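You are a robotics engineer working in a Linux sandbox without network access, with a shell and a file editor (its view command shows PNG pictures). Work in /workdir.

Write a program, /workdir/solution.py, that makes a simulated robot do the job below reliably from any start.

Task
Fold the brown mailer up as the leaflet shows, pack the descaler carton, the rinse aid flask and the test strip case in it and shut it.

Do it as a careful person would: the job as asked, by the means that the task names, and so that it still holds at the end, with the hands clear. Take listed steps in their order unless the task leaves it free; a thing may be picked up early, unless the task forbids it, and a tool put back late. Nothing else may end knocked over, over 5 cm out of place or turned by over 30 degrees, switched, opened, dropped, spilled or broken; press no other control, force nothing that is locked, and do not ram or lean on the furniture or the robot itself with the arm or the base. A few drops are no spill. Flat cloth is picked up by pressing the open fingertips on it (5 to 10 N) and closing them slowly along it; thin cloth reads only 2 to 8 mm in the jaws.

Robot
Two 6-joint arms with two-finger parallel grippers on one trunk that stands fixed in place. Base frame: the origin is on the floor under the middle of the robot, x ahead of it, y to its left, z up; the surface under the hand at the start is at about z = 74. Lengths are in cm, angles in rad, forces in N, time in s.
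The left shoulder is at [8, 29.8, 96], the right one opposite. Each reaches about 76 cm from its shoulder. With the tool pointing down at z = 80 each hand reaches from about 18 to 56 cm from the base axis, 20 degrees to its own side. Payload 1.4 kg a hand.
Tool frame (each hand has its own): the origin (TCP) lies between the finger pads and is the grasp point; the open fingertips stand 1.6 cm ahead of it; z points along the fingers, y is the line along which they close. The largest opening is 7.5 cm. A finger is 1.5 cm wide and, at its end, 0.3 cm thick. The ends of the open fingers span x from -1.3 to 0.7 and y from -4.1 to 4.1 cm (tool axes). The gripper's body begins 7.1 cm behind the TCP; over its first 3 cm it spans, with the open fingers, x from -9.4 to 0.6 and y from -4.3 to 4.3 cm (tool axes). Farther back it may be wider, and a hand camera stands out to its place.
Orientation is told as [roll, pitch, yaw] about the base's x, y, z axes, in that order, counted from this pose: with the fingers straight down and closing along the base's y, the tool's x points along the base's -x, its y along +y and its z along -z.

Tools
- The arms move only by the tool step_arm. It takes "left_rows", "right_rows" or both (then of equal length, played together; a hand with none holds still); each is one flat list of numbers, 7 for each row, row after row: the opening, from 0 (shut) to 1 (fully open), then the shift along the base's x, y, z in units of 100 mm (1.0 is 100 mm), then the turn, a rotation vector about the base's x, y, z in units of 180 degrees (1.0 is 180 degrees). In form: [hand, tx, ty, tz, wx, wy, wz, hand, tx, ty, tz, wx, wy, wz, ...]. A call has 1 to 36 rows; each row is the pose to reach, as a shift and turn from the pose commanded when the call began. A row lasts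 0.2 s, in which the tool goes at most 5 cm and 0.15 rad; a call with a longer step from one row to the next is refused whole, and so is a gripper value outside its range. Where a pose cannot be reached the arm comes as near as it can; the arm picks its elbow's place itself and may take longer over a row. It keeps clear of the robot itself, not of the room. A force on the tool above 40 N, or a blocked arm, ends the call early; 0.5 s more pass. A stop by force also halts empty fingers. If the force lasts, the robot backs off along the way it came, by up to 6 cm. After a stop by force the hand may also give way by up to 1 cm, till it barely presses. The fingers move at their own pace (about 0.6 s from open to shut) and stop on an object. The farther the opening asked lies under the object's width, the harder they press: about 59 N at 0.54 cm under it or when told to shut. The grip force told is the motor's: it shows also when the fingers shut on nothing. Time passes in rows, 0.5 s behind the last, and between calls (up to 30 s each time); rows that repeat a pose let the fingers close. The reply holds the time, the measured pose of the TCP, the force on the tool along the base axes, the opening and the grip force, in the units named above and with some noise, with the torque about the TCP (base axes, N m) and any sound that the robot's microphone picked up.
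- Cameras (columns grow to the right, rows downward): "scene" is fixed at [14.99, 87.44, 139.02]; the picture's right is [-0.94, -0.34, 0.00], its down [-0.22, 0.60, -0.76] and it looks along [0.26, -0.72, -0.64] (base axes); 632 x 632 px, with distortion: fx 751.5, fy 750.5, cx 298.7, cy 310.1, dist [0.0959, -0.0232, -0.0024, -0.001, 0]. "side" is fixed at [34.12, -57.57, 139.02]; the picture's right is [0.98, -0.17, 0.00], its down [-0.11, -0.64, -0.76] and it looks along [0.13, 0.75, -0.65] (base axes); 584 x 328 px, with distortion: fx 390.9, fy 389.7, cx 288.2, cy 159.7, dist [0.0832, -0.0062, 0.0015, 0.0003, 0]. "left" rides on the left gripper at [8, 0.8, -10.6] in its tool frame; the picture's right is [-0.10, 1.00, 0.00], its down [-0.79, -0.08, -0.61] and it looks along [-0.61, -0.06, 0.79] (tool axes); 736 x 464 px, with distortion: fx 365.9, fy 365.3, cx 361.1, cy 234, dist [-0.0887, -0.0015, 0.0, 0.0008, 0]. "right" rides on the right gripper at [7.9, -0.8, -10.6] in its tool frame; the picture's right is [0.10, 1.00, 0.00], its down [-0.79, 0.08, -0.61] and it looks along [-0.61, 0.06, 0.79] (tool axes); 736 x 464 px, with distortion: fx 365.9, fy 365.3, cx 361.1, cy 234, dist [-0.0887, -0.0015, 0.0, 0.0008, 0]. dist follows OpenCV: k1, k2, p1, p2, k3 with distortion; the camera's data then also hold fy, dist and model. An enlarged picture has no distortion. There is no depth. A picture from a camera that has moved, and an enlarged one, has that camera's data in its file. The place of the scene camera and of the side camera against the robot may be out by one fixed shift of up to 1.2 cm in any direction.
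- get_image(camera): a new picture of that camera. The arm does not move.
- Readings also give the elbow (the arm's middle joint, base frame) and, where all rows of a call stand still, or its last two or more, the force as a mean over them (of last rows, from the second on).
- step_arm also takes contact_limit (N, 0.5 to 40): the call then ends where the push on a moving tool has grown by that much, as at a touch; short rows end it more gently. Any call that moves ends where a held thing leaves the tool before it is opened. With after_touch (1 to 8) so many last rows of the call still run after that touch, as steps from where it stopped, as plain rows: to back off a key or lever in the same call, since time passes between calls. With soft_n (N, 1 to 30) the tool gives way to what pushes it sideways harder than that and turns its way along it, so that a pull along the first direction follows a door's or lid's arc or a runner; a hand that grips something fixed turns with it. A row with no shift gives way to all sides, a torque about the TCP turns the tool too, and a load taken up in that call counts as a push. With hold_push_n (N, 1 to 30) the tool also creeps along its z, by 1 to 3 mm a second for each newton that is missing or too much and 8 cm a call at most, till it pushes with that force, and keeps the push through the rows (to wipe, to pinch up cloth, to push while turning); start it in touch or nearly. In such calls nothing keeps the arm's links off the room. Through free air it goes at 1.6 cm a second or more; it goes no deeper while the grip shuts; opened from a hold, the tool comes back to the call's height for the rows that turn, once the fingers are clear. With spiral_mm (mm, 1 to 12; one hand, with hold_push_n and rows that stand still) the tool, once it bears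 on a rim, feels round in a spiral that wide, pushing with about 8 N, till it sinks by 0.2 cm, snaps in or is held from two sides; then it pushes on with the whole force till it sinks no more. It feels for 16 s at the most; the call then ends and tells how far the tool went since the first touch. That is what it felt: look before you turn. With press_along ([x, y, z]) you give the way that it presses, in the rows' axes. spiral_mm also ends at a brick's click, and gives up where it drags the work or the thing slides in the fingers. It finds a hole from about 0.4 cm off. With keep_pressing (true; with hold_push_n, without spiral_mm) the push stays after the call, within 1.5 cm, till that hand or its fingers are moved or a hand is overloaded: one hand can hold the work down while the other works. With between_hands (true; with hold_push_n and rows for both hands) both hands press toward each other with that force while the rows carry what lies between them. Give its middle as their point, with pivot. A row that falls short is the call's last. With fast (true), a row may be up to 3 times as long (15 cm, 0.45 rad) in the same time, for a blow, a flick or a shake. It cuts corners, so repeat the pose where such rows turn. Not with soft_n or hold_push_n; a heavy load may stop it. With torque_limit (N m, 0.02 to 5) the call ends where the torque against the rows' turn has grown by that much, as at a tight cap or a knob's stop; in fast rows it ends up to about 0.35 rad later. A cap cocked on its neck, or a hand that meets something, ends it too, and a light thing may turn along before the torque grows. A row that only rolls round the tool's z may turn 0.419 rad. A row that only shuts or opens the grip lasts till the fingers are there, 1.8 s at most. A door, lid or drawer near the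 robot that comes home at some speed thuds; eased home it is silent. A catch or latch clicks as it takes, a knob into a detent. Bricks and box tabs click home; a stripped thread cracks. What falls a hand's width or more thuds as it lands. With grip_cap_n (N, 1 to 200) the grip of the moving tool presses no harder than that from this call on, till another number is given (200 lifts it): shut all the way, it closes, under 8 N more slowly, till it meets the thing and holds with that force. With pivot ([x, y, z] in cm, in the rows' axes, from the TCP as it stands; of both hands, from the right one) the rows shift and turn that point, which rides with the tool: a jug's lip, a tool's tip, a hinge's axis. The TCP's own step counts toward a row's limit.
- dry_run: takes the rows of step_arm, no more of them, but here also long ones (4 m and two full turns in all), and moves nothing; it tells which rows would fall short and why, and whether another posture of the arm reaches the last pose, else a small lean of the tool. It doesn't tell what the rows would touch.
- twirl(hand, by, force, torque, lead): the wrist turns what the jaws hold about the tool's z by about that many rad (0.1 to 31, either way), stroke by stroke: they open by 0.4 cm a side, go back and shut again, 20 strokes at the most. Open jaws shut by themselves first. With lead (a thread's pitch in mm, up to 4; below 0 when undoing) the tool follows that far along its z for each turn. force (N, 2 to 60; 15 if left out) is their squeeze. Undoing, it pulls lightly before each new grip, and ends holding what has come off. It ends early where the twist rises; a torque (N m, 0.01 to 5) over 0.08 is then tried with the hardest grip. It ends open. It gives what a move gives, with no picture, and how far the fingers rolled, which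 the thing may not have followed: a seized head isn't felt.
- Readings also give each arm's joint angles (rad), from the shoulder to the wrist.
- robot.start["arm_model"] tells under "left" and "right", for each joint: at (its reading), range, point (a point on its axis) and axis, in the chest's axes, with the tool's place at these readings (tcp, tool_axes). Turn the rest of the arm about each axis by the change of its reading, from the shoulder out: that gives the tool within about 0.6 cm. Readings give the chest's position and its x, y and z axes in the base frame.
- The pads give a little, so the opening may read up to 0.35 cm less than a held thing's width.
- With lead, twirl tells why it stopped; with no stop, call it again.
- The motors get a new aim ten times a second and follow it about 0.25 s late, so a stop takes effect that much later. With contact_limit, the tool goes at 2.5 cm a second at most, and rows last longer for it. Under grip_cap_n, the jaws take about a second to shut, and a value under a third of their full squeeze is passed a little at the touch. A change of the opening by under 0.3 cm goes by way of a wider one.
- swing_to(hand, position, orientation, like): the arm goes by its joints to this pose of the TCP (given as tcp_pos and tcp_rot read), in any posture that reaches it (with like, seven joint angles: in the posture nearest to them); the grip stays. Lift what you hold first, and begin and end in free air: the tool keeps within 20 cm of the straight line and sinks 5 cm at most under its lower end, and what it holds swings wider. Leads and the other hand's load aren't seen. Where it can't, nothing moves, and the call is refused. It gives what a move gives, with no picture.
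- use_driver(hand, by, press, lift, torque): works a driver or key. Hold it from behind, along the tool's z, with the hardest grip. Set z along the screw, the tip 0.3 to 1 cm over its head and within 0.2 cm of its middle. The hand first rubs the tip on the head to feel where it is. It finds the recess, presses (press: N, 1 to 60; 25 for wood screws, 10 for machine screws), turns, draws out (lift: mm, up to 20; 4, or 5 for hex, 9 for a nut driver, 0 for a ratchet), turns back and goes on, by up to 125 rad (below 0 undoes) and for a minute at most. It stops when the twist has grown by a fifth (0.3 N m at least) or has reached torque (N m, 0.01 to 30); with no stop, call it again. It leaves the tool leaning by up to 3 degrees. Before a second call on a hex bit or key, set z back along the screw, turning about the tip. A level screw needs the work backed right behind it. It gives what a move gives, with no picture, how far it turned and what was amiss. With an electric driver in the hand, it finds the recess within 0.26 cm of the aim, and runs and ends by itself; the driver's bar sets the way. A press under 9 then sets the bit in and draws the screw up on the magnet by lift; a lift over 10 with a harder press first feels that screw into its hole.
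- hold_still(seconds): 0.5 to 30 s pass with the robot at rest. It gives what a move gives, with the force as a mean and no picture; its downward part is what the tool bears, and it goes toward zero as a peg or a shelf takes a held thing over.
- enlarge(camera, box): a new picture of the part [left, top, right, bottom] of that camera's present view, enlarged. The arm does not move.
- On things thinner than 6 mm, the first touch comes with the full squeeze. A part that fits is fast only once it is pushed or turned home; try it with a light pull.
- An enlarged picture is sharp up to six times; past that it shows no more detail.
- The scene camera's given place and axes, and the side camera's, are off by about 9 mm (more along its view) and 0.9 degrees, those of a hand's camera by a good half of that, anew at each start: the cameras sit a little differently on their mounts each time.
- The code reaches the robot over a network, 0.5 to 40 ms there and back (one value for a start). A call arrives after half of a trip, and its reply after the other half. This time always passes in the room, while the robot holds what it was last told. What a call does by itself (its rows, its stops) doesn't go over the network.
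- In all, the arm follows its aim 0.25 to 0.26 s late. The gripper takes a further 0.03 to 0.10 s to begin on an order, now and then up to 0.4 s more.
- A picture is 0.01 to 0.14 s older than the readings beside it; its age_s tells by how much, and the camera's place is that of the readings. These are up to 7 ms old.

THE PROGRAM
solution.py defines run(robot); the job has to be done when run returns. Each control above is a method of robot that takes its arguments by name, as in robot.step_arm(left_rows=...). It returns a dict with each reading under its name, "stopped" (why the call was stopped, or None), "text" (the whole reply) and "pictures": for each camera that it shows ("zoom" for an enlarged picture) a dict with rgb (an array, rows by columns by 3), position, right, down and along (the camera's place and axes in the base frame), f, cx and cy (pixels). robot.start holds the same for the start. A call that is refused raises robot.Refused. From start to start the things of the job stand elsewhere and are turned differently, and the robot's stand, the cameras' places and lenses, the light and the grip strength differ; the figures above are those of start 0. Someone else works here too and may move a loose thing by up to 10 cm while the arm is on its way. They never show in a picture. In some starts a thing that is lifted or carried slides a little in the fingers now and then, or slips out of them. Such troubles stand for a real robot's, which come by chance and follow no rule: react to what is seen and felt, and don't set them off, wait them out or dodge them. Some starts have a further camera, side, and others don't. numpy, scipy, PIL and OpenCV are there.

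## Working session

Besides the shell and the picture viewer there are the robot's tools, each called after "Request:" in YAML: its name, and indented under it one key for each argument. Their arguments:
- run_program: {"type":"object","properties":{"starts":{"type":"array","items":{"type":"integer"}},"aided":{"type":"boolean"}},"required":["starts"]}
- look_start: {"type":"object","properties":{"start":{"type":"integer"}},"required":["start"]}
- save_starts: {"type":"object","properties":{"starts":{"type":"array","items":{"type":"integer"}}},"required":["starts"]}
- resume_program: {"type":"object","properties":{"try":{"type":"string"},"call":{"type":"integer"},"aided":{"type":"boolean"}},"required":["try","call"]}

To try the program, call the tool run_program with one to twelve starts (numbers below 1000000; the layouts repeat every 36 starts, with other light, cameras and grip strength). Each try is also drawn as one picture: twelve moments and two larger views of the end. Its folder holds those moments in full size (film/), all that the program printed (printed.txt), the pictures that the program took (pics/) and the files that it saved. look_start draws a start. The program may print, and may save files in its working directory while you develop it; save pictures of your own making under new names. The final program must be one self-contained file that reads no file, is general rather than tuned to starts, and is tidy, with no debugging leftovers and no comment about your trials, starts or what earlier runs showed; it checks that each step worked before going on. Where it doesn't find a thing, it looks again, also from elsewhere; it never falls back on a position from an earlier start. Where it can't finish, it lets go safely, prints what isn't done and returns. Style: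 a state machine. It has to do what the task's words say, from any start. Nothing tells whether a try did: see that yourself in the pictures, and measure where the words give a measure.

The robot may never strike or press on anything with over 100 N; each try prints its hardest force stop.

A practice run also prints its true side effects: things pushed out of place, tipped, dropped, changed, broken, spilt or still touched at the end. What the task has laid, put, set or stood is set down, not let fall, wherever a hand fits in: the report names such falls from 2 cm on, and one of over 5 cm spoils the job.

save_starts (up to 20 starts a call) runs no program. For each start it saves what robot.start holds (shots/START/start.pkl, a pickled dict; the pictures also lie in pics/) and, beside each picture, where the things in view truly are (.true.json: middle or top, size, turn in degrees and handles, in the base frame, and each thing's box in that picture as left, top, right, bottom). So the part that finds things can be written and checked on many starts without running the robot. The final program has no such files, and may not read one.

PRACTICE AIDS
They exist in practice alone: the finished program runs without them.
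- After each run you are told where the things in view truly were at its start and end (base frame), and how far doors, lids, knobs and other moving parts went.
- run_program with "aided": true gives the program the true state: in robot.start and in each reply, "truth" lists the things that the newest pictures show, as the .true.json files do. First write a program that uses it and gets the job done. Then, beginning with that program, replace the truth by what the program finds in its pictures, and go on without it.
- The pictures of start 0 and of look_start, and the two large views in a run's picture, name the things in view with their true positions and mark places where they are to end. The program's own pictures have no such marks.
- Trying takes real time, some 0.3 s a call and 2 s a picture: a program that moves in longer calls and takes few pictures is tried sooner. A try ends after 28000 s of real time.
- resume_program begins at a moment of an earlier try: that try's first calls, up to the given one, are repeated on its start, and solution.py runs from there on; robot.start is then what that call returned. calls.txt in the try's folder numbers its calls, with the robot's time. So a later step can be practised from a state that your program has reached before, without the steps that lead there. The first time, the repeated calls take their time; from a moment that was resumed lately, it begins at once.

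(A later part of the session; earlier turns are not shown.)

```bash
cd /workdir; cat dev/base.py
```

```text
import numpy as np, cv2, pickle, time
from scipy.spatial.transform import Rotation as Ro
np.set_printoptions(precision=2,suppress=True,linewidth=170)
D=np.pi/180
A=lambda *v: np.array(v,float)
def rot(v): return Ro.from_rotvec(np.asarray(v,float)).as_matrix()
def rvec(R): return Ro.from_matrix(R).as_rotvec()
def Rx(a): return rot([a*D,0,0])
def Ry(a): return rot([0,a*D,0])
def Rz(a): return rot([0,0,a*D])
def unit(v): v=np.asarray(v,float); return v/np.linalg.norm(v)
DOWN=np.diag([-1.,1,-1])
def from_rpy(r): return Ro.from_euler('xyz',r).as_matrix()@DOWN
def to_rpy(R): return Ro.from_matrix(R@DOWN).as_euler('xyz')
def aim(z,tail):
    z=unit(z); x=-np.asarray(tail,float); x=unit(x-z*(x@z)); return np.c_[x,np.cross(z,x),z]
HANDS=('left','right')
SIDE={'left':1,'right':-1}
LO=A(-2.58,-1.53,0.04,-1.535,0.04,-2.058); HI=A(3.01,2.05,3.05,1.535,3.10,2.058)
FORE=np.hypot(24.5,6.0); FORE_A=np.arctan2(6.0,24.5)
def ik(h,p,R):
    """six joint angles (mirror-free signs as read) or None"""
    sg=SIDE[h]; W=p-4.4*R[:,0]-16.63*R[:,2]-A(6,30*sg,96)
    a=np.arctan2(W[1],W[0]); u=A(np.cos(a),np.sin(a),0); n=A(-u[1],u[0],0)
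    z=R[:,2]; b=np.arcsin(np.clip(z@n,-1,1)); ph=np.arctan2(-(z@u),-z[2])
    r=np.hypot(W[0],W[1])-2+7.4*np.sin(ph); e=W[2]+7.4*np.cos(ph); d=np.hypot(r,e)
    c=(d*d+26.4**2-FORE**2)/(2*d*26.4)
    if abs(c)>1: return None
    q2=np.arctan2(r,e)-np.arccos(c)
    q3=np.arctan2(r-26.4*np.sin(q2),e-26.4*np.cos(q2))+FORE_A-q2
    R5=rot(A(0,0,a))@rot(A(0,ph,0))@rot(A(b,0,0))@DOWN; M=R5.T@R
    g=np.arctan2(M[1,0],M[0,0])
    return A(-sg*a,q2,q3,ph+np.pi-q2-q3,np.pi/2+sg*b,-sg*g)
def fk(h,q):
    sg=SIDE[h]; a=-sg*q[0]; ph=q[1]+q[2]+q[3]-np.pi; Y=rot(A(0,0,a))
    f=q[1]+q[2]-FORE_A
    W=A(2+26.4*np.sin(q[1])+FORE*np.sin(f)-7.4*np.sin(ph),0,26.4*np.cos(q[1])+FORE*np.cos(f)-7.4*np.cos(ph))
    R=Y@rot(A(0,ph,0))@rot(A(sg*(q[4]-np.pi/2),0,0))@DOWN@rot(A(0,0,-sg*q[5]))
    return A(6,30*sg,96)+Y@W+4.4*R[:,0]+16.63*R[:,2],R
def margin(h,p,R):
    q=ik(h,p,R)
    return -9 if q is None else min((q-LO).min(),(HI-q).min(),q[2]-FORE_A-0.2)
KP=A(80,80,80,10,10,10)
class Rig:
    def __init__(s,robot):
        s.robot=robot; s.r=robot.start; s.log=[]; s.quiet=False
        if 'left_tcp_pos' not in s.r: s.r=robot.hold_still(seconds=0.5)
        s.off={h:np.zeros(6) for h in HANDS}; s.cap={h:200 for h in HANDS}
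        s.cmd={h:s.read(h) for h in HANDS}; s.des=dict(s.cmd); s.grip={h:min(1,s.r[h+'_gripper_width']/7.5) for h in HANDS}
        s.band={h:np.array([[-.25,-1.3,-1.0,-.9,-.6,-.6],[.25,1.3,.8,.9,.6,.6]])*D for h in HANDS}
        s.dirn={h:np.zeros(6) for h in HANDS}; s.push={h:np.zeros(6) for h in HANDS}
    def read(s,h): return A(*s.r[h+'_tcp_pos']),from_rpy(s.r[h+'_tcp_rot'])
    def pose(s,h): return fk(h,s.q(h))
    def force(s,h): return A(*s.r[h+'_force'])
    def q(s,h): return np.delete(A(*s.r[h+'_joint angles']),2)+s.off[h]
    def comp(s,h,q,w=None):
        w=s.push[h] if w is None else w
        if w.any(): q=q+(jac(h,q).T@A(*(w[:3]/100),*w[3:]))/KP
        lo,hi=s.band[h]; return fk(h,np.clip(q-s.off[h]+(lo+hi)/2+(hi-lo)/2*s.dirn[h],LO,HI))
    def send(s,seq,kw={}):
        hs=list(seq); N=len(seq[hs[0]])
        for a in range(0,N,36):
            args={}
            for h in hs:
                p0,R0=s.cmd[h]
                args[h+'_rows']=[float(x) for p,R,g in seq[h][a:a+36] for x in (min(1,max(0,g)),*((p-p0)/10),*(rvec(R@R0.T)/np.pi))]
            s.r=s.robot.step_arm(**args,**kw)
            for h in hs:
                p,R,g=seq[h][a:a+36][-1]; s.cmd[h]=(p,R); s.grip[h]=g
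            s.log.append((s.r['t'],{h:(s.cmd[h],s.des[h],s.q(h),A(*s.force(h),*s.r[h+'_torque'])) for h in HANDS}))
            extra=[l for l in s.r['text'].split('\n') if not l.startswith(('t:','left_','right_','chest','left joints','right joints','stops so far'))]
            if extra: print('  !!',s.r['t'],' | '.join(extra))
            if s.r['stopped'] or 'out of reach' in s.r['text']:
                for h in hs: s.cmd[h]=s.read(h); s.des[h]=s.pose(h); s.dirn[h][:]=0; s.push[h]=np.zeros(6)
                return False
        return True
    def play(s,step=2.5,turn=0.1,hold=0,kw={},free=False,**paths):
        """paths: hand -> list of (p,R,grip), same length; played together"""
        hs=list(paths); seq={h:[] for h in hs}; last={h:(*s.des[h],s.grip[h],s.push[h]) for h in hs}
        for k in range(len(paths[hs[0]])):
            n=1; tg={}
            for h in hs:
                p,R,g,w=(*paths[h][k],np.zeros(6))[:4]; p0,R0,g0,w0=last[h]
                tg[h]=(p0 if p is None else np.asarray(p,float),R0 if R is None else R,g0 if g is None else g,w0 if w is None else w)
                n=max(n,int(np.ceil(np.linalg.norm(tg[h][3][:3]-w0[:3])/4-1e-6)))
                n=max(n,int(np.ceil(np.linalg.norm(tg[h][0]-p0)/step-1e-6)),int(np.ceil(np.linalg.norm(rvec(tg[h][1]@R0.T))/turn-1e-6)))
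            for h in hs:
                p,R,g,f=tg[h]; p0,R0,g0,f0=last[h]; w=rvec(R@R0.T)
                for i in range(1,n+1): seq[h].append((p0+(p-p0)*i/n,rot(w*i/n)@R0,g0+(g-g0)*i/n,f0+(f-f0)*i/n))
                last[h]=tg[h]
        for h in hs:
            for p,R,g,f in seq[h]:
                if margin(h,p,R)<0: raise RuntimeError('out of reach %s %s %s'%(h,p,ik(h,p,R)))
        out={}; q_before={h:s.q(h) for h in hs}
        for h in hs:
            q0=ik(h,*s.des[h]); out[h]=[]
            for p,R,g,f in seq[h]:
                q=ik(h,p,R); s.dirn[h]=np.clip(s.dirn[h]+np.clip((q-q0)/(0.15*D),-1,1),-1,1); q0=q
                out[h].append((*s.comp(h,q,f),g))
            out[h]+=[out[h][-1]]*hold
            s.des[h]=seq[h][-1][:2]; s.push[h]=seq[h][-1][3]
        ok=s.send(out,kw)
        if ok and free:
            for h in hs: s.learn(h,q_before[h])
        return ok
    def learn(s,h,q0):
        q=s.q(h); e=ik(h,*s.cmd[h])+s.off[h]-q
        for j in range(6):
            d=s.dirn[h][j]
            if abs(d)>0.99 and ((q[j]-q0[j])*d>0.1*D or (e[j]-s.band[h][int(d>0),j])*d>0) and abs(e[j])<2.5*D:
                s.band[h][int(d>0),j]+=0.6*(e[j]-s.band[h][int(d>0),j])
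    def dry(s,**paths):
        args={}
        for h in paths:
            p0,R0=s.cmd[h]; args[h+'_rows']=[float(x) for p,R,g in paths[h] for x in (g,*((p-p0)/10),*(rvec(R@R0.T)/np.pi))]
        return s.robot.dry_run(**args)['text']
    def go(s,h,p=None,R=None,g=None,**k): return s.play(**{h:[(p,R,g,None)]},**k)
    def travel(s,h,p,R,g=None,**k):
        q0=ik(h,*s.des[h]); q1=ik(h,p,R)
        if margin(h,p,R)<0: raise RuntimeError('out of reach %s %s %s'%(h,p,q1))
        n=int(max(np.abs(q1-q0).max()/0.11,np.linalg.norm(p-s.des[h][0])/3.5))+1
        return s.play(**{h:[(*fk(h,q0+(q1-q0)*i/n),g) for i in range(1,n+1)]},step=4.4,turn=0.135,**k)
    def err(s,h):
        pm,Rm=s.pose(h); p,R=s.des[h]; return p-pm,rvec(R@Rm.T)
    def settle(s,*hs,tol=0.15,n=4):
        for i in range(n):
            todo=[h for h in hs if np.linalg.norm(s.err(h)[0])>tol]
            if not todo: break
            q0={h:s.q(h) for h in todo}; seq={}
            for h in todo:
                q=ik(h,*s.des[h]); e=q-q0[h]
                s.dirn[h]=np.where(abs(e)>A(.06,.08,.08,.15,.15,.4)*D,np.sign(e),s.dirn[h]*0.5)
                seq[h]=[(*s.comp(h,q),s.grip[h])]*2
            s.send(seq)
            for h in todo: s.learn(h,q0[h])
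    def show(s,h,tag=''):
        p,R=s.pose(h); e,w=s.err(h); print(tag,'t%.1f'%s.r['t'],h[0],'p',p,'err',e,'w',np.round(w/D,1),'F',s.force(h),'g',s.r[h+'_gripper_width'])
    def pic(s,c):
        r=s.robot.get_image(camera=c); s.truth=r.get('truth'); return r['pictures'][c]
    def zoom(s,c,P,rad):
        k=s.robot.start['pictures'].get(c) or s.pic(c)
        q=np.asarray(P)-k['position']; z=q@k['along']
        u=k['cx']+k['f']*q@k['right']/z; v=k['cy']+k['f']*q@k['down']/z; d=k['f']*rad/z
        H,W=k['rgb'].shape[:2]
        r=s.robot.enlarge(camera=c,box=[int(max(u-d,0)),int(max(v-d,0)),int(min(u+d,W)),int(min(v+d,H))]); s.truth=r.get('truth')
        return r['pictures']['zoom']
def things(r):
    t=r['truth'] if isinstance(r,dict) and 'truth' in r else r
    if isinstance(t,dict): t=t['things']
    return {x['name'].replace('brown mailer ','').replace('brown ',''):x for x in t}
def angles(r):
    T=things(r); m=T.get('mailer')
    ab=lambda n:''.join(w[0] for w in n.split()).upper()
    return (('%s y%s t%s '%(m['centre'],m['yaw'],m['tilt'])) if m else '')+' '.join('%s=%.0f'%(ab(n),T[n]['now']) for n in sorted(T) if 'now' in T[n])

class Frame:
    def __init__(s,c,yaw): s.c=A(c[0],c[1],74.0); s.R=Rz(yaw); s.yaw=yaw
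    def P(s,*v): return s.c+s.R@A(*v)
    def V(s,*v): return s.R@A(*v)
    def tool(s,tip,z,tail,g=0,off=(0,0,1.6),f=(0,0,0)):
        R=aim(s.V(*z),s.V(*tail)); F=s.V(*f); return s.P(*tip)-R@A(*off),R,g,A(*F,*np.cross(R@A(*off)/100,F))
def truth_frame(r):
    m=things(r)['mailer']; return Frame(m['centre'],m['yaw'])
sn=lambda a:np.sin(a*D); cs=lambda a:np.cos(a*D)
def project(k,P):
    q=np.asarray(P,float)-k['position']; z=q@k['along']; z=np.where(z>0.5,z,np.nan)
    x=q@k['right']/z; y=q@k['down']/z
    if 'dist' in k:
        k1,k2,p1,p2,k3=k['dist']; r2=x*x+y*y; r2=np.where(r2<2.2,r2,np.nan); s=1+r2*(k1+r2*(k2+r2*k3))
        x,y=x*s+2*p1*x*y+p2*(r2+2*x*x),y*s+p1*(r2+2*y*y)+2*p2*x*y
    return np.stack([k['cx']+k['f']*x,k['cy']+k.get('fy',k['f'])*y],-1)
def rays(k,uv):
    uv=np.asarray(uv,float); x=(uv[...,0]-k['cx'])/k['f']; y=(uv[...,1]-k['cy'])/k.get('fy',k['f'])
    if 'dist' in k:
        k1,k2,p1,p2,k3=k['dist']; a,b=x,y
        for _ in range(8):
            r2=x*x+y*y; s=1+r2*(k1+r2*(k2+r2*k3))
            x,y=(a-2*p1*x*y-p2*(r2+2*x*x))/s,(b-p1*(r2+2*y*y)-2*p2*x*y)/s
    return x[...,None]*k['right']+y[...,None]*k['down']+k['along']
def on_plane(k,uv,z):
    d=rays(k,uv); return k['position']+d*((z-k['position'][2])/d[...,2])[...,None]
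def sample(k,P):
    uv=np.nan_to_num(project(k,P),nan=-99).astype(np.float32)
    return cv2.remap(k['rgb'],uv[...,0],uv[...,1],cv2.INTER_LINEAR)
def jac(h,q,off=(0,0,0)):
    """6x6: tip velocity (cm) and turn (rad) per joint rad"""
    p0,R0=fk(h,q); J=np.zeros((6,6))
    for j in range(6):
        d=np.zeros(6); d[j]=1e-5; p,R=fk(h,q+d)
        J[:3,j]=(p+R@A(*off)-p0-R0@A(*off))/1e-5; J[3:,j]=rvec(R@R0.T)/1e-5
    return J
```

```bash
cd /workdir; cat dev/p5.py
```

```text
from itertools import product
X,Y,Z=np.eye(3)
HAND={1:'right',-1:'left'}
OTHER={'left':'right','right':'left'}
def way(o,a): return o*cs(a)+Z*sn(a)
def W(tip,z,tail,g=0,f=(0,0,0),jaw=None,lean=0):
    """waypoint in the box frame; jaw: direction of the finger whose tip is placed"""
    R=aim(z,tail)@Ry(-lean); off=A(0.6*np.clip(lean/8,-1,1),0 if jaw is None else np.sign(R[:,1]@jaw)*3.75*g,1.6)
    return A(*tip)-R@off,R,g,A(*f,*np.cross(R@off/100,f))
def world(F,path): return [(F.c+F.R@p,F.R@R,g,A(*F.R@w[:3],*F.R@w[3:])) for p,R,g,w in path]
def turned(path,about,Q,shift=0): return [(about+Q@(p-about)+shift,Q@R,g,A(*Q@w[:3],*Q@w[3:])) for p,R,g,w in path]
def loaded(w,f,m=(0,0,0)): return w[0],w[1],w[2],A(*f,*m)
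def opened(w,g): return w[0],w[1],g,w[3]
def drawn(w,d,g=None): return w[0]-d*w[1][:,2],w[1],w[2] if g is None else g,np.zeros(6)
def raised(w,d,g=None): return w[0]+d*Z,w[1],w[2] if g is None else g,np.zeros(6)
FINGER=np.array([(-0.2,0.2,0.7,0.9),(-1.2,0.3,-1.7,1.8),(-1.4,0.9,-4.6,2.2),(-5,0.7,-5,1.8),(-8,0.3,-6,1.5)])
BODY=np.array([(x,y,-8,2.0) for x in (-1,-7.8) for y in (-2.8,0,2.8)]+[(-4.4,y,-8.8,2.2) for y in (-3.4,3.4)]+[(-4.4,0,z,3.3) for z in (-11.5,-15.5,-19)]+[(1,0,-13,1),(4.5,0,-12.5,1),(8.5,0,-11.3,1.9)])
def balls(h,p,R,g,q=None):
    q=ik(h,p,R) if q is None else q; a=-SIDE[h]*q[0]; u=A(np.cos(a),np.sin(a),0); d=lambda t:u*np.sin(t)+Z*np.cos(t)
    B=np.vstack([(FINGER+(0,3.75*g,0,0))*(1,k,1,1) for k in (1,-1)]+[BODY]); B[:,:3]=p+B[:,:3]@R.T
    S=A(6,30*SIDE[h],96)+2*u; E=S+26.4*d(q[1]); J=E+FORE*d(q[1]+q[2]-FORE_A); ph=q[1]+q[2]+q[3]-np.pi; Wc=J-7.4*d(ph); n=d(ph+np.pi/2); K=E+6*d(q[1]+q[2]-np.pi/2)
    arm=[(*(Wc+4.5*n),3.8),(*J,4.6)]+[(*(K+(J-K)*t),4.0) for t in (0.05,0.25,0.45,0.65,0.82)]+[(*E,5.0)]+[(*(S+(E-S)*t),4.2) for t in (0.5,0.75)]
    return np.vstack([B,arm])
def gap(B,C): return (np.linalg.norm(B[:,None,:3]-C[None,:,:3],axis=2)-B[:,None,3]-C[None,:,3]).min()
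def room(B): return min((np.hypot(np.maximum(B[:-3,0]-15,0),np.maximum(B[:-3,2]-89,0))-B[:-3,3]).min(),(B[10:,2]-B[10:,3]).min()-74)
def ease(h,path):
    """how easily the hand follows a path (above 0: it can), and the room it sweeps"""
    m=1; swept=[]
    for p,R,g,w in path:
        q=ik(h,p,R); m=min(m,(margin(h,p,R)-0.03)/0.25,-1 if q is None else (q[2]-FORE_A-0.4)/0.5)
        if m<0: return m-1,None
        swept.append(balls(h,p,R,g)); m=min(m,(room(swept[-1])-0.8)/3)
    return m,np.vstack(swept)
def pry(H,o,L,tail,lean,top=28,N=21):
    a0=max(L+0.7-7.5,-0.5); wide=L+0.7-a0; P=H+o*a0+0.3*Z
    def w(a,width,up=0,f=0,edge=0):
        p,R,g,F=W(P+up*Z,-way(o,a+90),tail,width/7.5,-f*Z,-o,lean); F[3:]+=np.cross(o*0.07,-edge*Z); return p,R,g,F
    sq=lambda w,by=1.0:opened(w,w[2]-by/7.5)
    return dict(over=[w(-2,wide,6),w(-2,wide,0.9)],press=[w(-2,wide,0,3),w(-2.3,wide,0,N,2)],close=[sq(w(-2.3,L-a0,0,N,2))],
        lift=[sq(w(a,L-a0*cs(a),0,N,-a/20)) for a in np.linspace(0,top,5)[1:]],leave=[w(top,7.5,0,N),w(top,7.5,0.3,2),w(top-4,7.5,2),w(top/2,7.5,6)])
def wedge(H,o,L,tail,lean,t,top,k,a0=10,pre=5.5,rest=88):
    r=L-1.2; k=1.2*k; shut=t>22; full=0 if shut else 7.5; H=H+0.3*o*shut
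    def w(a,r,width,f=(0,0,0),up=0,t=t): return W(H+way(o,a)*r+(0.15+up)*Z+0.15*way(o,a-90)*min(1,a/60),-way(o,90-t),tail,width/7.5,f,o,lean)
    def at(a):
        e=90-t; bite=np.interp(a,(a0,35,70),(L*sn(a0)-0.3,L*sn(a0)-0.3,L-r)); Ft=k*(0.47*a+5)*D/(L/100 if a<e else r/100)
        f=Ft*way(o,a+90)-np.interp(a,(30,70,100,140),(pre,3,2.5,1))*way(o,a); wd=np.interp(a,(20,80),(full,0.4*full))
        if a<e: return W(H+0.15*Z+way(o,a)*L-bite*way(o,e-12*shut),-way(o,e),tail,wd/7.5,f,o,lean)
        return w(a,r,wd,f)
    low=0.15 if t>4 else 0.35; first=at(a0)
    return dict(over=[w(0,L+1,full,up=6),w(0,L+1,full,up=low+0.1)],meet=[raised(first,0),first],lift=[at(a) for a in np.arange(a0+10,91,10)],
        fold=[at(a) for a in np.linspace(100,top,6)],back=[at(a) for a in np.linspace(top,rest+10,4)[1:]]+[loaded(at(rest),(0,0,0))])
def holder(P,tail,lean,tilt=0,g=1,f=25):
    z=-way(np.cross(tail,Z),90+tilt); w=lambda up,f=0:W(A(*P,0.3+up),z,tail,g,-f*Z,lean=lean)
    return dict(over=[w(11),w(0.8)],press=[w(0,3),w(0,3),w(0,f)],leave=[w(0),w(1.5),w(11)])
def clamp(P,z,tail,lean): return W(P,z,tail,0,lean=lean)
def flat(m): return [w for part in m.values() for w in part]
def ends(m): return [w for part in m.values() for w in (part[0],part[len(part)//2],part[-1])]
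FLAP={'front wall':(A(0,-5.39,0),-Y,6.91,0.317),'right lid wing':(A(8.72,18.3,0),X,6.0,0.16),'left lid wing':(A(-8.72,18.3,0),-X,6.0,0.16),
      'right inner wall':(A(17.41,0,0),X,6.89,0.086),'left inner wall':(A(-17.41,0,0),-X,6.89,0.086)}
def ranked(F,options):
    out=[]
    for h,m,cost,tag in options:
        e,B=ease(h,world(F,ends(m)))
        if e>0: out.append((e-cost,h,m,B,tag))
    return sorted(out,key=lambda x:-x[0])
def plan_pry(F,name,hands=HANDS):
    H,o,L,k=FLAP[name]; n=np.cross(Z,o)
    return ranked(F,((h,pry(H+d*n,o,L,sg*n,lean,top),abs(lean)/60+(30-top)/12,(d,sg,lean,top)) for h in hands for d in ((-7,-3.5,3.5,7) if 'front' in name else (0,)) for sg in (1,-1) for lean in (-14,0,12,22,30) for top in (26,30)))
def plan_wedge(F,name,top,spots,hands=HANDS):
    H,o,L,k=FLAP[name]; n=np.cross(Z,o); best=None
    for h in hands:
        push=ranked(F,((h,wedge(H+d*n,o,L,sg*n,lean,t,top,k),abs(lean)/100+max(0,20-t+12*(t>22))/50,(d,sg,lean,t)) for d in ((-7,-3.5,3.5,7) if 'front' in name else (0,)) for sg in (1,-1) for lean in (-15,0,15,28) for t in (0,10,20,25,32)))[:20]
        hold=ranked(F,((OTHER[h],holder(P,Rz(a)@X,lean),c,(P,a,lean)) for P,c in spots for a in range(0,360,45) for lean in (-20,0,18,30)))
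        for a in push:
            for b in hold:
                sc=min(a[0],b[0])+0.2*(a[0]+b[0])-abs((A(*b[4][0],0)-H)@n-a[4][0])/25
                if best and sc<best[0]: continue
                g=gap(a[3],balls(b[1],*world(F,b[2]['press'])[0][:3])); sc-=max(0,6-g)/5
                if g>3.5 and (not best or sc>best[0]): best=(sc,a,b,g)
    return best
BASE_SPOTS=[((x,y),0) for x in (-7,-3.5,0,3.5,7) for y in (-1,1)]
class Job:
    def __init__(s,robot):
        s.G=Rig(robot); s.robot=robot; s.F=truth_frame(s.G.r); s.held={}; s.ang={}; s.shots=True; s.sim=type(getattr(robot,'_r',robot)).__name__=='Sim'
    def look(s,h=None):
        if not s.sim and ('mailer' not in things(s.G.r) or h=='all'):
            s.note(); s.G.zoom('side',s.F.P(0,3,3),12); s.G.r['truth']=s.G.truth
        s.F=truth_frame(s.G.r); s.note()
    def note(s): s.ang.update({n:t['now'] for n,t in things(s.G.r).items() if 'now' in t})
    def mark(s,tag,h=None):
        r=s.G.r; s.note(); print('%-9s'%tag,'t%.0f'%r['t'],' '.join(w for w in angles(r).split() if not w.endswith(('=0','=-0','=1','=-1'))),*(['| e',s.F.R.T@s.G.err(h)[0],'w',np.round(s.F.R.T@s.G.err(h)[1]/D),'F',np.round(s.F.R.T@s.G.force(h)),'g',r[h+'_gripper_width'],r[h+'_gripper_force']] if h else []))
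        if s.sim: s.robot.snap(tag); s.robot.report()
    def shot(s,cams=('side',),at=(0,5,5),rad=22):
        if not s.sim and s.shots:
            for c in cams: s.G.zoom(c,s.F.P(*at),rad)
    def move(s,h,path,**k): return s.G.play(**{h:world(s.F,path)},**k)
    def wait(s,t): s.G.r=s.robot.hold_still(seconds=t)
    def park(s,h):
        p,R=s.G.des[h]; s.G.go(h,A(p[0],p[1],max(p[2],88)),R); s.G.travel(h,A(30,36*SIDE[h],96),DOWN)
    def over(s,h,w,z=87):
        (p,R,g,_),=world(s.F,[w]); s.G.travel(h,A(p[0],p[1],max(p[2],z)),R,g)
    def hold(s,h,m):
        s.over(h,m['over'][0]); s.move(h,m['over'],step=2,hold=1,free=True); s.move(h,m['press'],step=0.4); s.held[h]=m
    def let_go(s,h): s.move(h,s.held.pop(h)['leave'],step=1.5)
    def pry(s,name,hands=HANDS):
        sc,h,m,B,tag=plan_pry(s.F,name,hands)[0]; print('pry',name,h,tag,round(sc,2))
        s.over(h,m['over'][0]); s.move(h,m['over'],hold=1,free=True); s.G.settle(h); s.move(h,m['press'],step=0.4,hold=1); s.mark('pressed',h)
        s.move(h,m['close'],hold=4,kw=dict(grip_cap_n=13)); s.mark('pinched',h); s.move(h,m['lift'],step=2,turn=0.1,hold=8); s.mark('tilted',h)
        s.move(h,m['leave'],step=1.5,kw=dict(grip_cap_n=200)); s.look(h); s.mark('pried'); return h
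    def wedge(s,name,top,spots,hands=HANDS,wait=10):
        sc,a,b,g=plan_wedge(s.F,name,top,spots,hands); print('wedge',name,a[1],a[4],'hold',b[4],'gap %.1f score %.2f'%(g,sc)); h,m=a[1:3]
        s.park(h); s.hold(b[1],b[2]); s.over(h,m['over'][0]); s.move(h,m['over'],hold=1,free=True); s.G.settle(h); s.mark('beside',h)
        s.move(h,m['meet'],step=0.5,hold=1); s.mark('met',h); s.move(h,m['lift'][:3],step=1); s.mark('lifting',h); s.move(h,m['lift'][3:],step=1); s.mark('lifted',h)
        if top>100: s.move(h,m['fold'],step=1); s.mark('folded',h); s.wait(wait); s.mark('held',h); s.move(h,m['back'],step=1.5); s.mark('eased',h)
        return h,m
    def carry(s,h,grip,c,yaw):
        F0=s.F; n=int(max(abs(yaw-F0.yaw)/6,np.linalg.norm(A(*c)-F0.c[:2])/1.5))+2
        Fs=[Frame(F0.c[:2]+(A(*c)-F0.c[:2])*u,F0.yaw+(yaw-F0.yaw)*u) for u in np.linspace(0,1,n)]
        s.G.play(**{h:[world(F,[raised(grip,0.4)])[0] for F in Fs]+world(Fs[-1],[grip])},turn=0.13,hold=1); s.F=Fs[-1]; s.G.settle(h); s.mark('carried',h)
def ear(k,j,wall0=84,wall=89):
    """k: right/left, j: back/front"""
    H=A(k*9.49,j*5.39,0.15); top=149 if j>0 else 155
    def w(e,g=0,m=0,wall=wall,e_at=None,r=3.4,out=0):
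        up=way(j*Y,wall); n=way(j*Y,wall+90); d=k*X*cs(e)+n*sn(e); d2=d if e_at is None else k*X*cs(e_at)+n*sn(e_at)
        p,R,g,_=W(H+r*d2+4.6*up-out*n,-up,-j*d,g,lean=22*(j>0)); return p,R,g,A(0,0,0,*(m*0.128*(0.47*e+5)*D*np.cross(d,-k*X*sn(e)+n*cs(e))))
    e0=0 if j>0 else 22
    first=w(e0,0.45,0,wall0,0,3.2,0.2*(j<0))
    return dict(over=[raised(first,7),first],shut=[w(e0+8,0.3,0,wall0),w(e0+8,0,0,wall0)],fold=[w(e,0,1) for e in np.linspace(e0+20,top,12)],back=[w(e,0,(e-90)/70) for e in np.linspace(top,92,6)[1:]],leave=[w(92,0.25),w(92,0.25),raised(w(92,0.25),7)])
def side_point(k,a,b,r):
    o=k*X; return A(k*9.82,-0.4,0.15)+6.91*way(o,a)+0.68*way(o,a+b/2)+r*way(o,a+b)+0.15*way(o,a+b-90)
def roll(k,lean=22):
    o=k*X
    def w(a,b,r,t,width,f=(0,0,0),back=0): return W(side_point(k,a,b,r)+back*o,-way(o,90-t),Y,width/7.5,f,-o,lean)
    def edge(a,b,bite,pre):
        return W(side_point(k,a,b,6.89)+0.3*o-bite*way(o,70),-way(o,58),Y,0,-pre*way(o,a+b/2)+1.5*way(o,a+b+90),-o,lean)
    start=W(A(k*25.5,-0.4,0.4),-way(o,58),Y,0,lean=lean)
    return dict(over=[raised(start,6),start],meet=[edge(0,11,0.9,2.5)],lift=[edge(8,18,0.9,3),edge(16,24,1.0,2.5),edge(26,30,1.8,2),edge(36,36,3.2,1)],
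      curl=[w(46,44,3.3,33,0,-2.5*o,0.3),w(60,50,3.3,35,0,-3*o,0.3),w(74,58,3.3,38,3,3*way(o,215),0.2),w(84,72,3.3,38,7.5,3*way(o,225)),w(90,88,3.3,36,7.5,3*way(o,240))],
      home=[w(91,90,3.3,34,4.5,-2*Z)],down=[w(91,b,3.3,t,(0.68*sn(b/2)+3.3*sn(b)-0.15*cs(b)+0.1)/cs(t)-0.35,-f*Z) for b,t,f in ((110,26,3),(130,17,3),(150,8,2),(168,2,1))],
      shut=[w(90,180,3.5,0,0.98),opened(w(90,180,3.5,0,0.98),0)],leave=[opened(w(90,180,3.5,0,0.98),0.35),raised(w(90,180,3.5,0,0.98),8,0.35)])
def do_ear(s,k,j):
    h=HAND[k]; m=ear(k,j,s.ang['back wall' if j>0 else 'front wall']); s.over(h,m['over'][0],90); s.move(h,m['over'],hold=1,free=True); s.G.settle(h); s.move(h,m['shut'],hold=3); s.mark('ear held',h)
    s.move(h,m['fold'][:6],turn=0.13); s.mark('ear half',h); s.move(h,m['fold'][6:],turn=0.13); s.mark('ear over',h); s.wait(6.5+1.5*j); s.move(h,m['back'],turn=0.13); s.mark('ear back',h); s.move(h,m['leave']); s.mark('ear free')
def do_side(s,k):
    h=HAND[k]; m=roll(k); s.over(h,m['over'][0],88); s.move(h,m['over'],hold=1,free=True); s.G.settle(h); s.move(h,m['meet'],step=0.5,hold=1); s.mark('met',h)
    for part in ('lift','curl','home','down'):
        for w in m[part]: s.move(h,[w],step=1); s.mark(part,h)
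    s.move(h,m['shut'],hold=4); s.mark('shut',h); s.shot(at=(0,0,4),rad=16); s.move(h,m['leave'],hold=1); s.mark('left')
```

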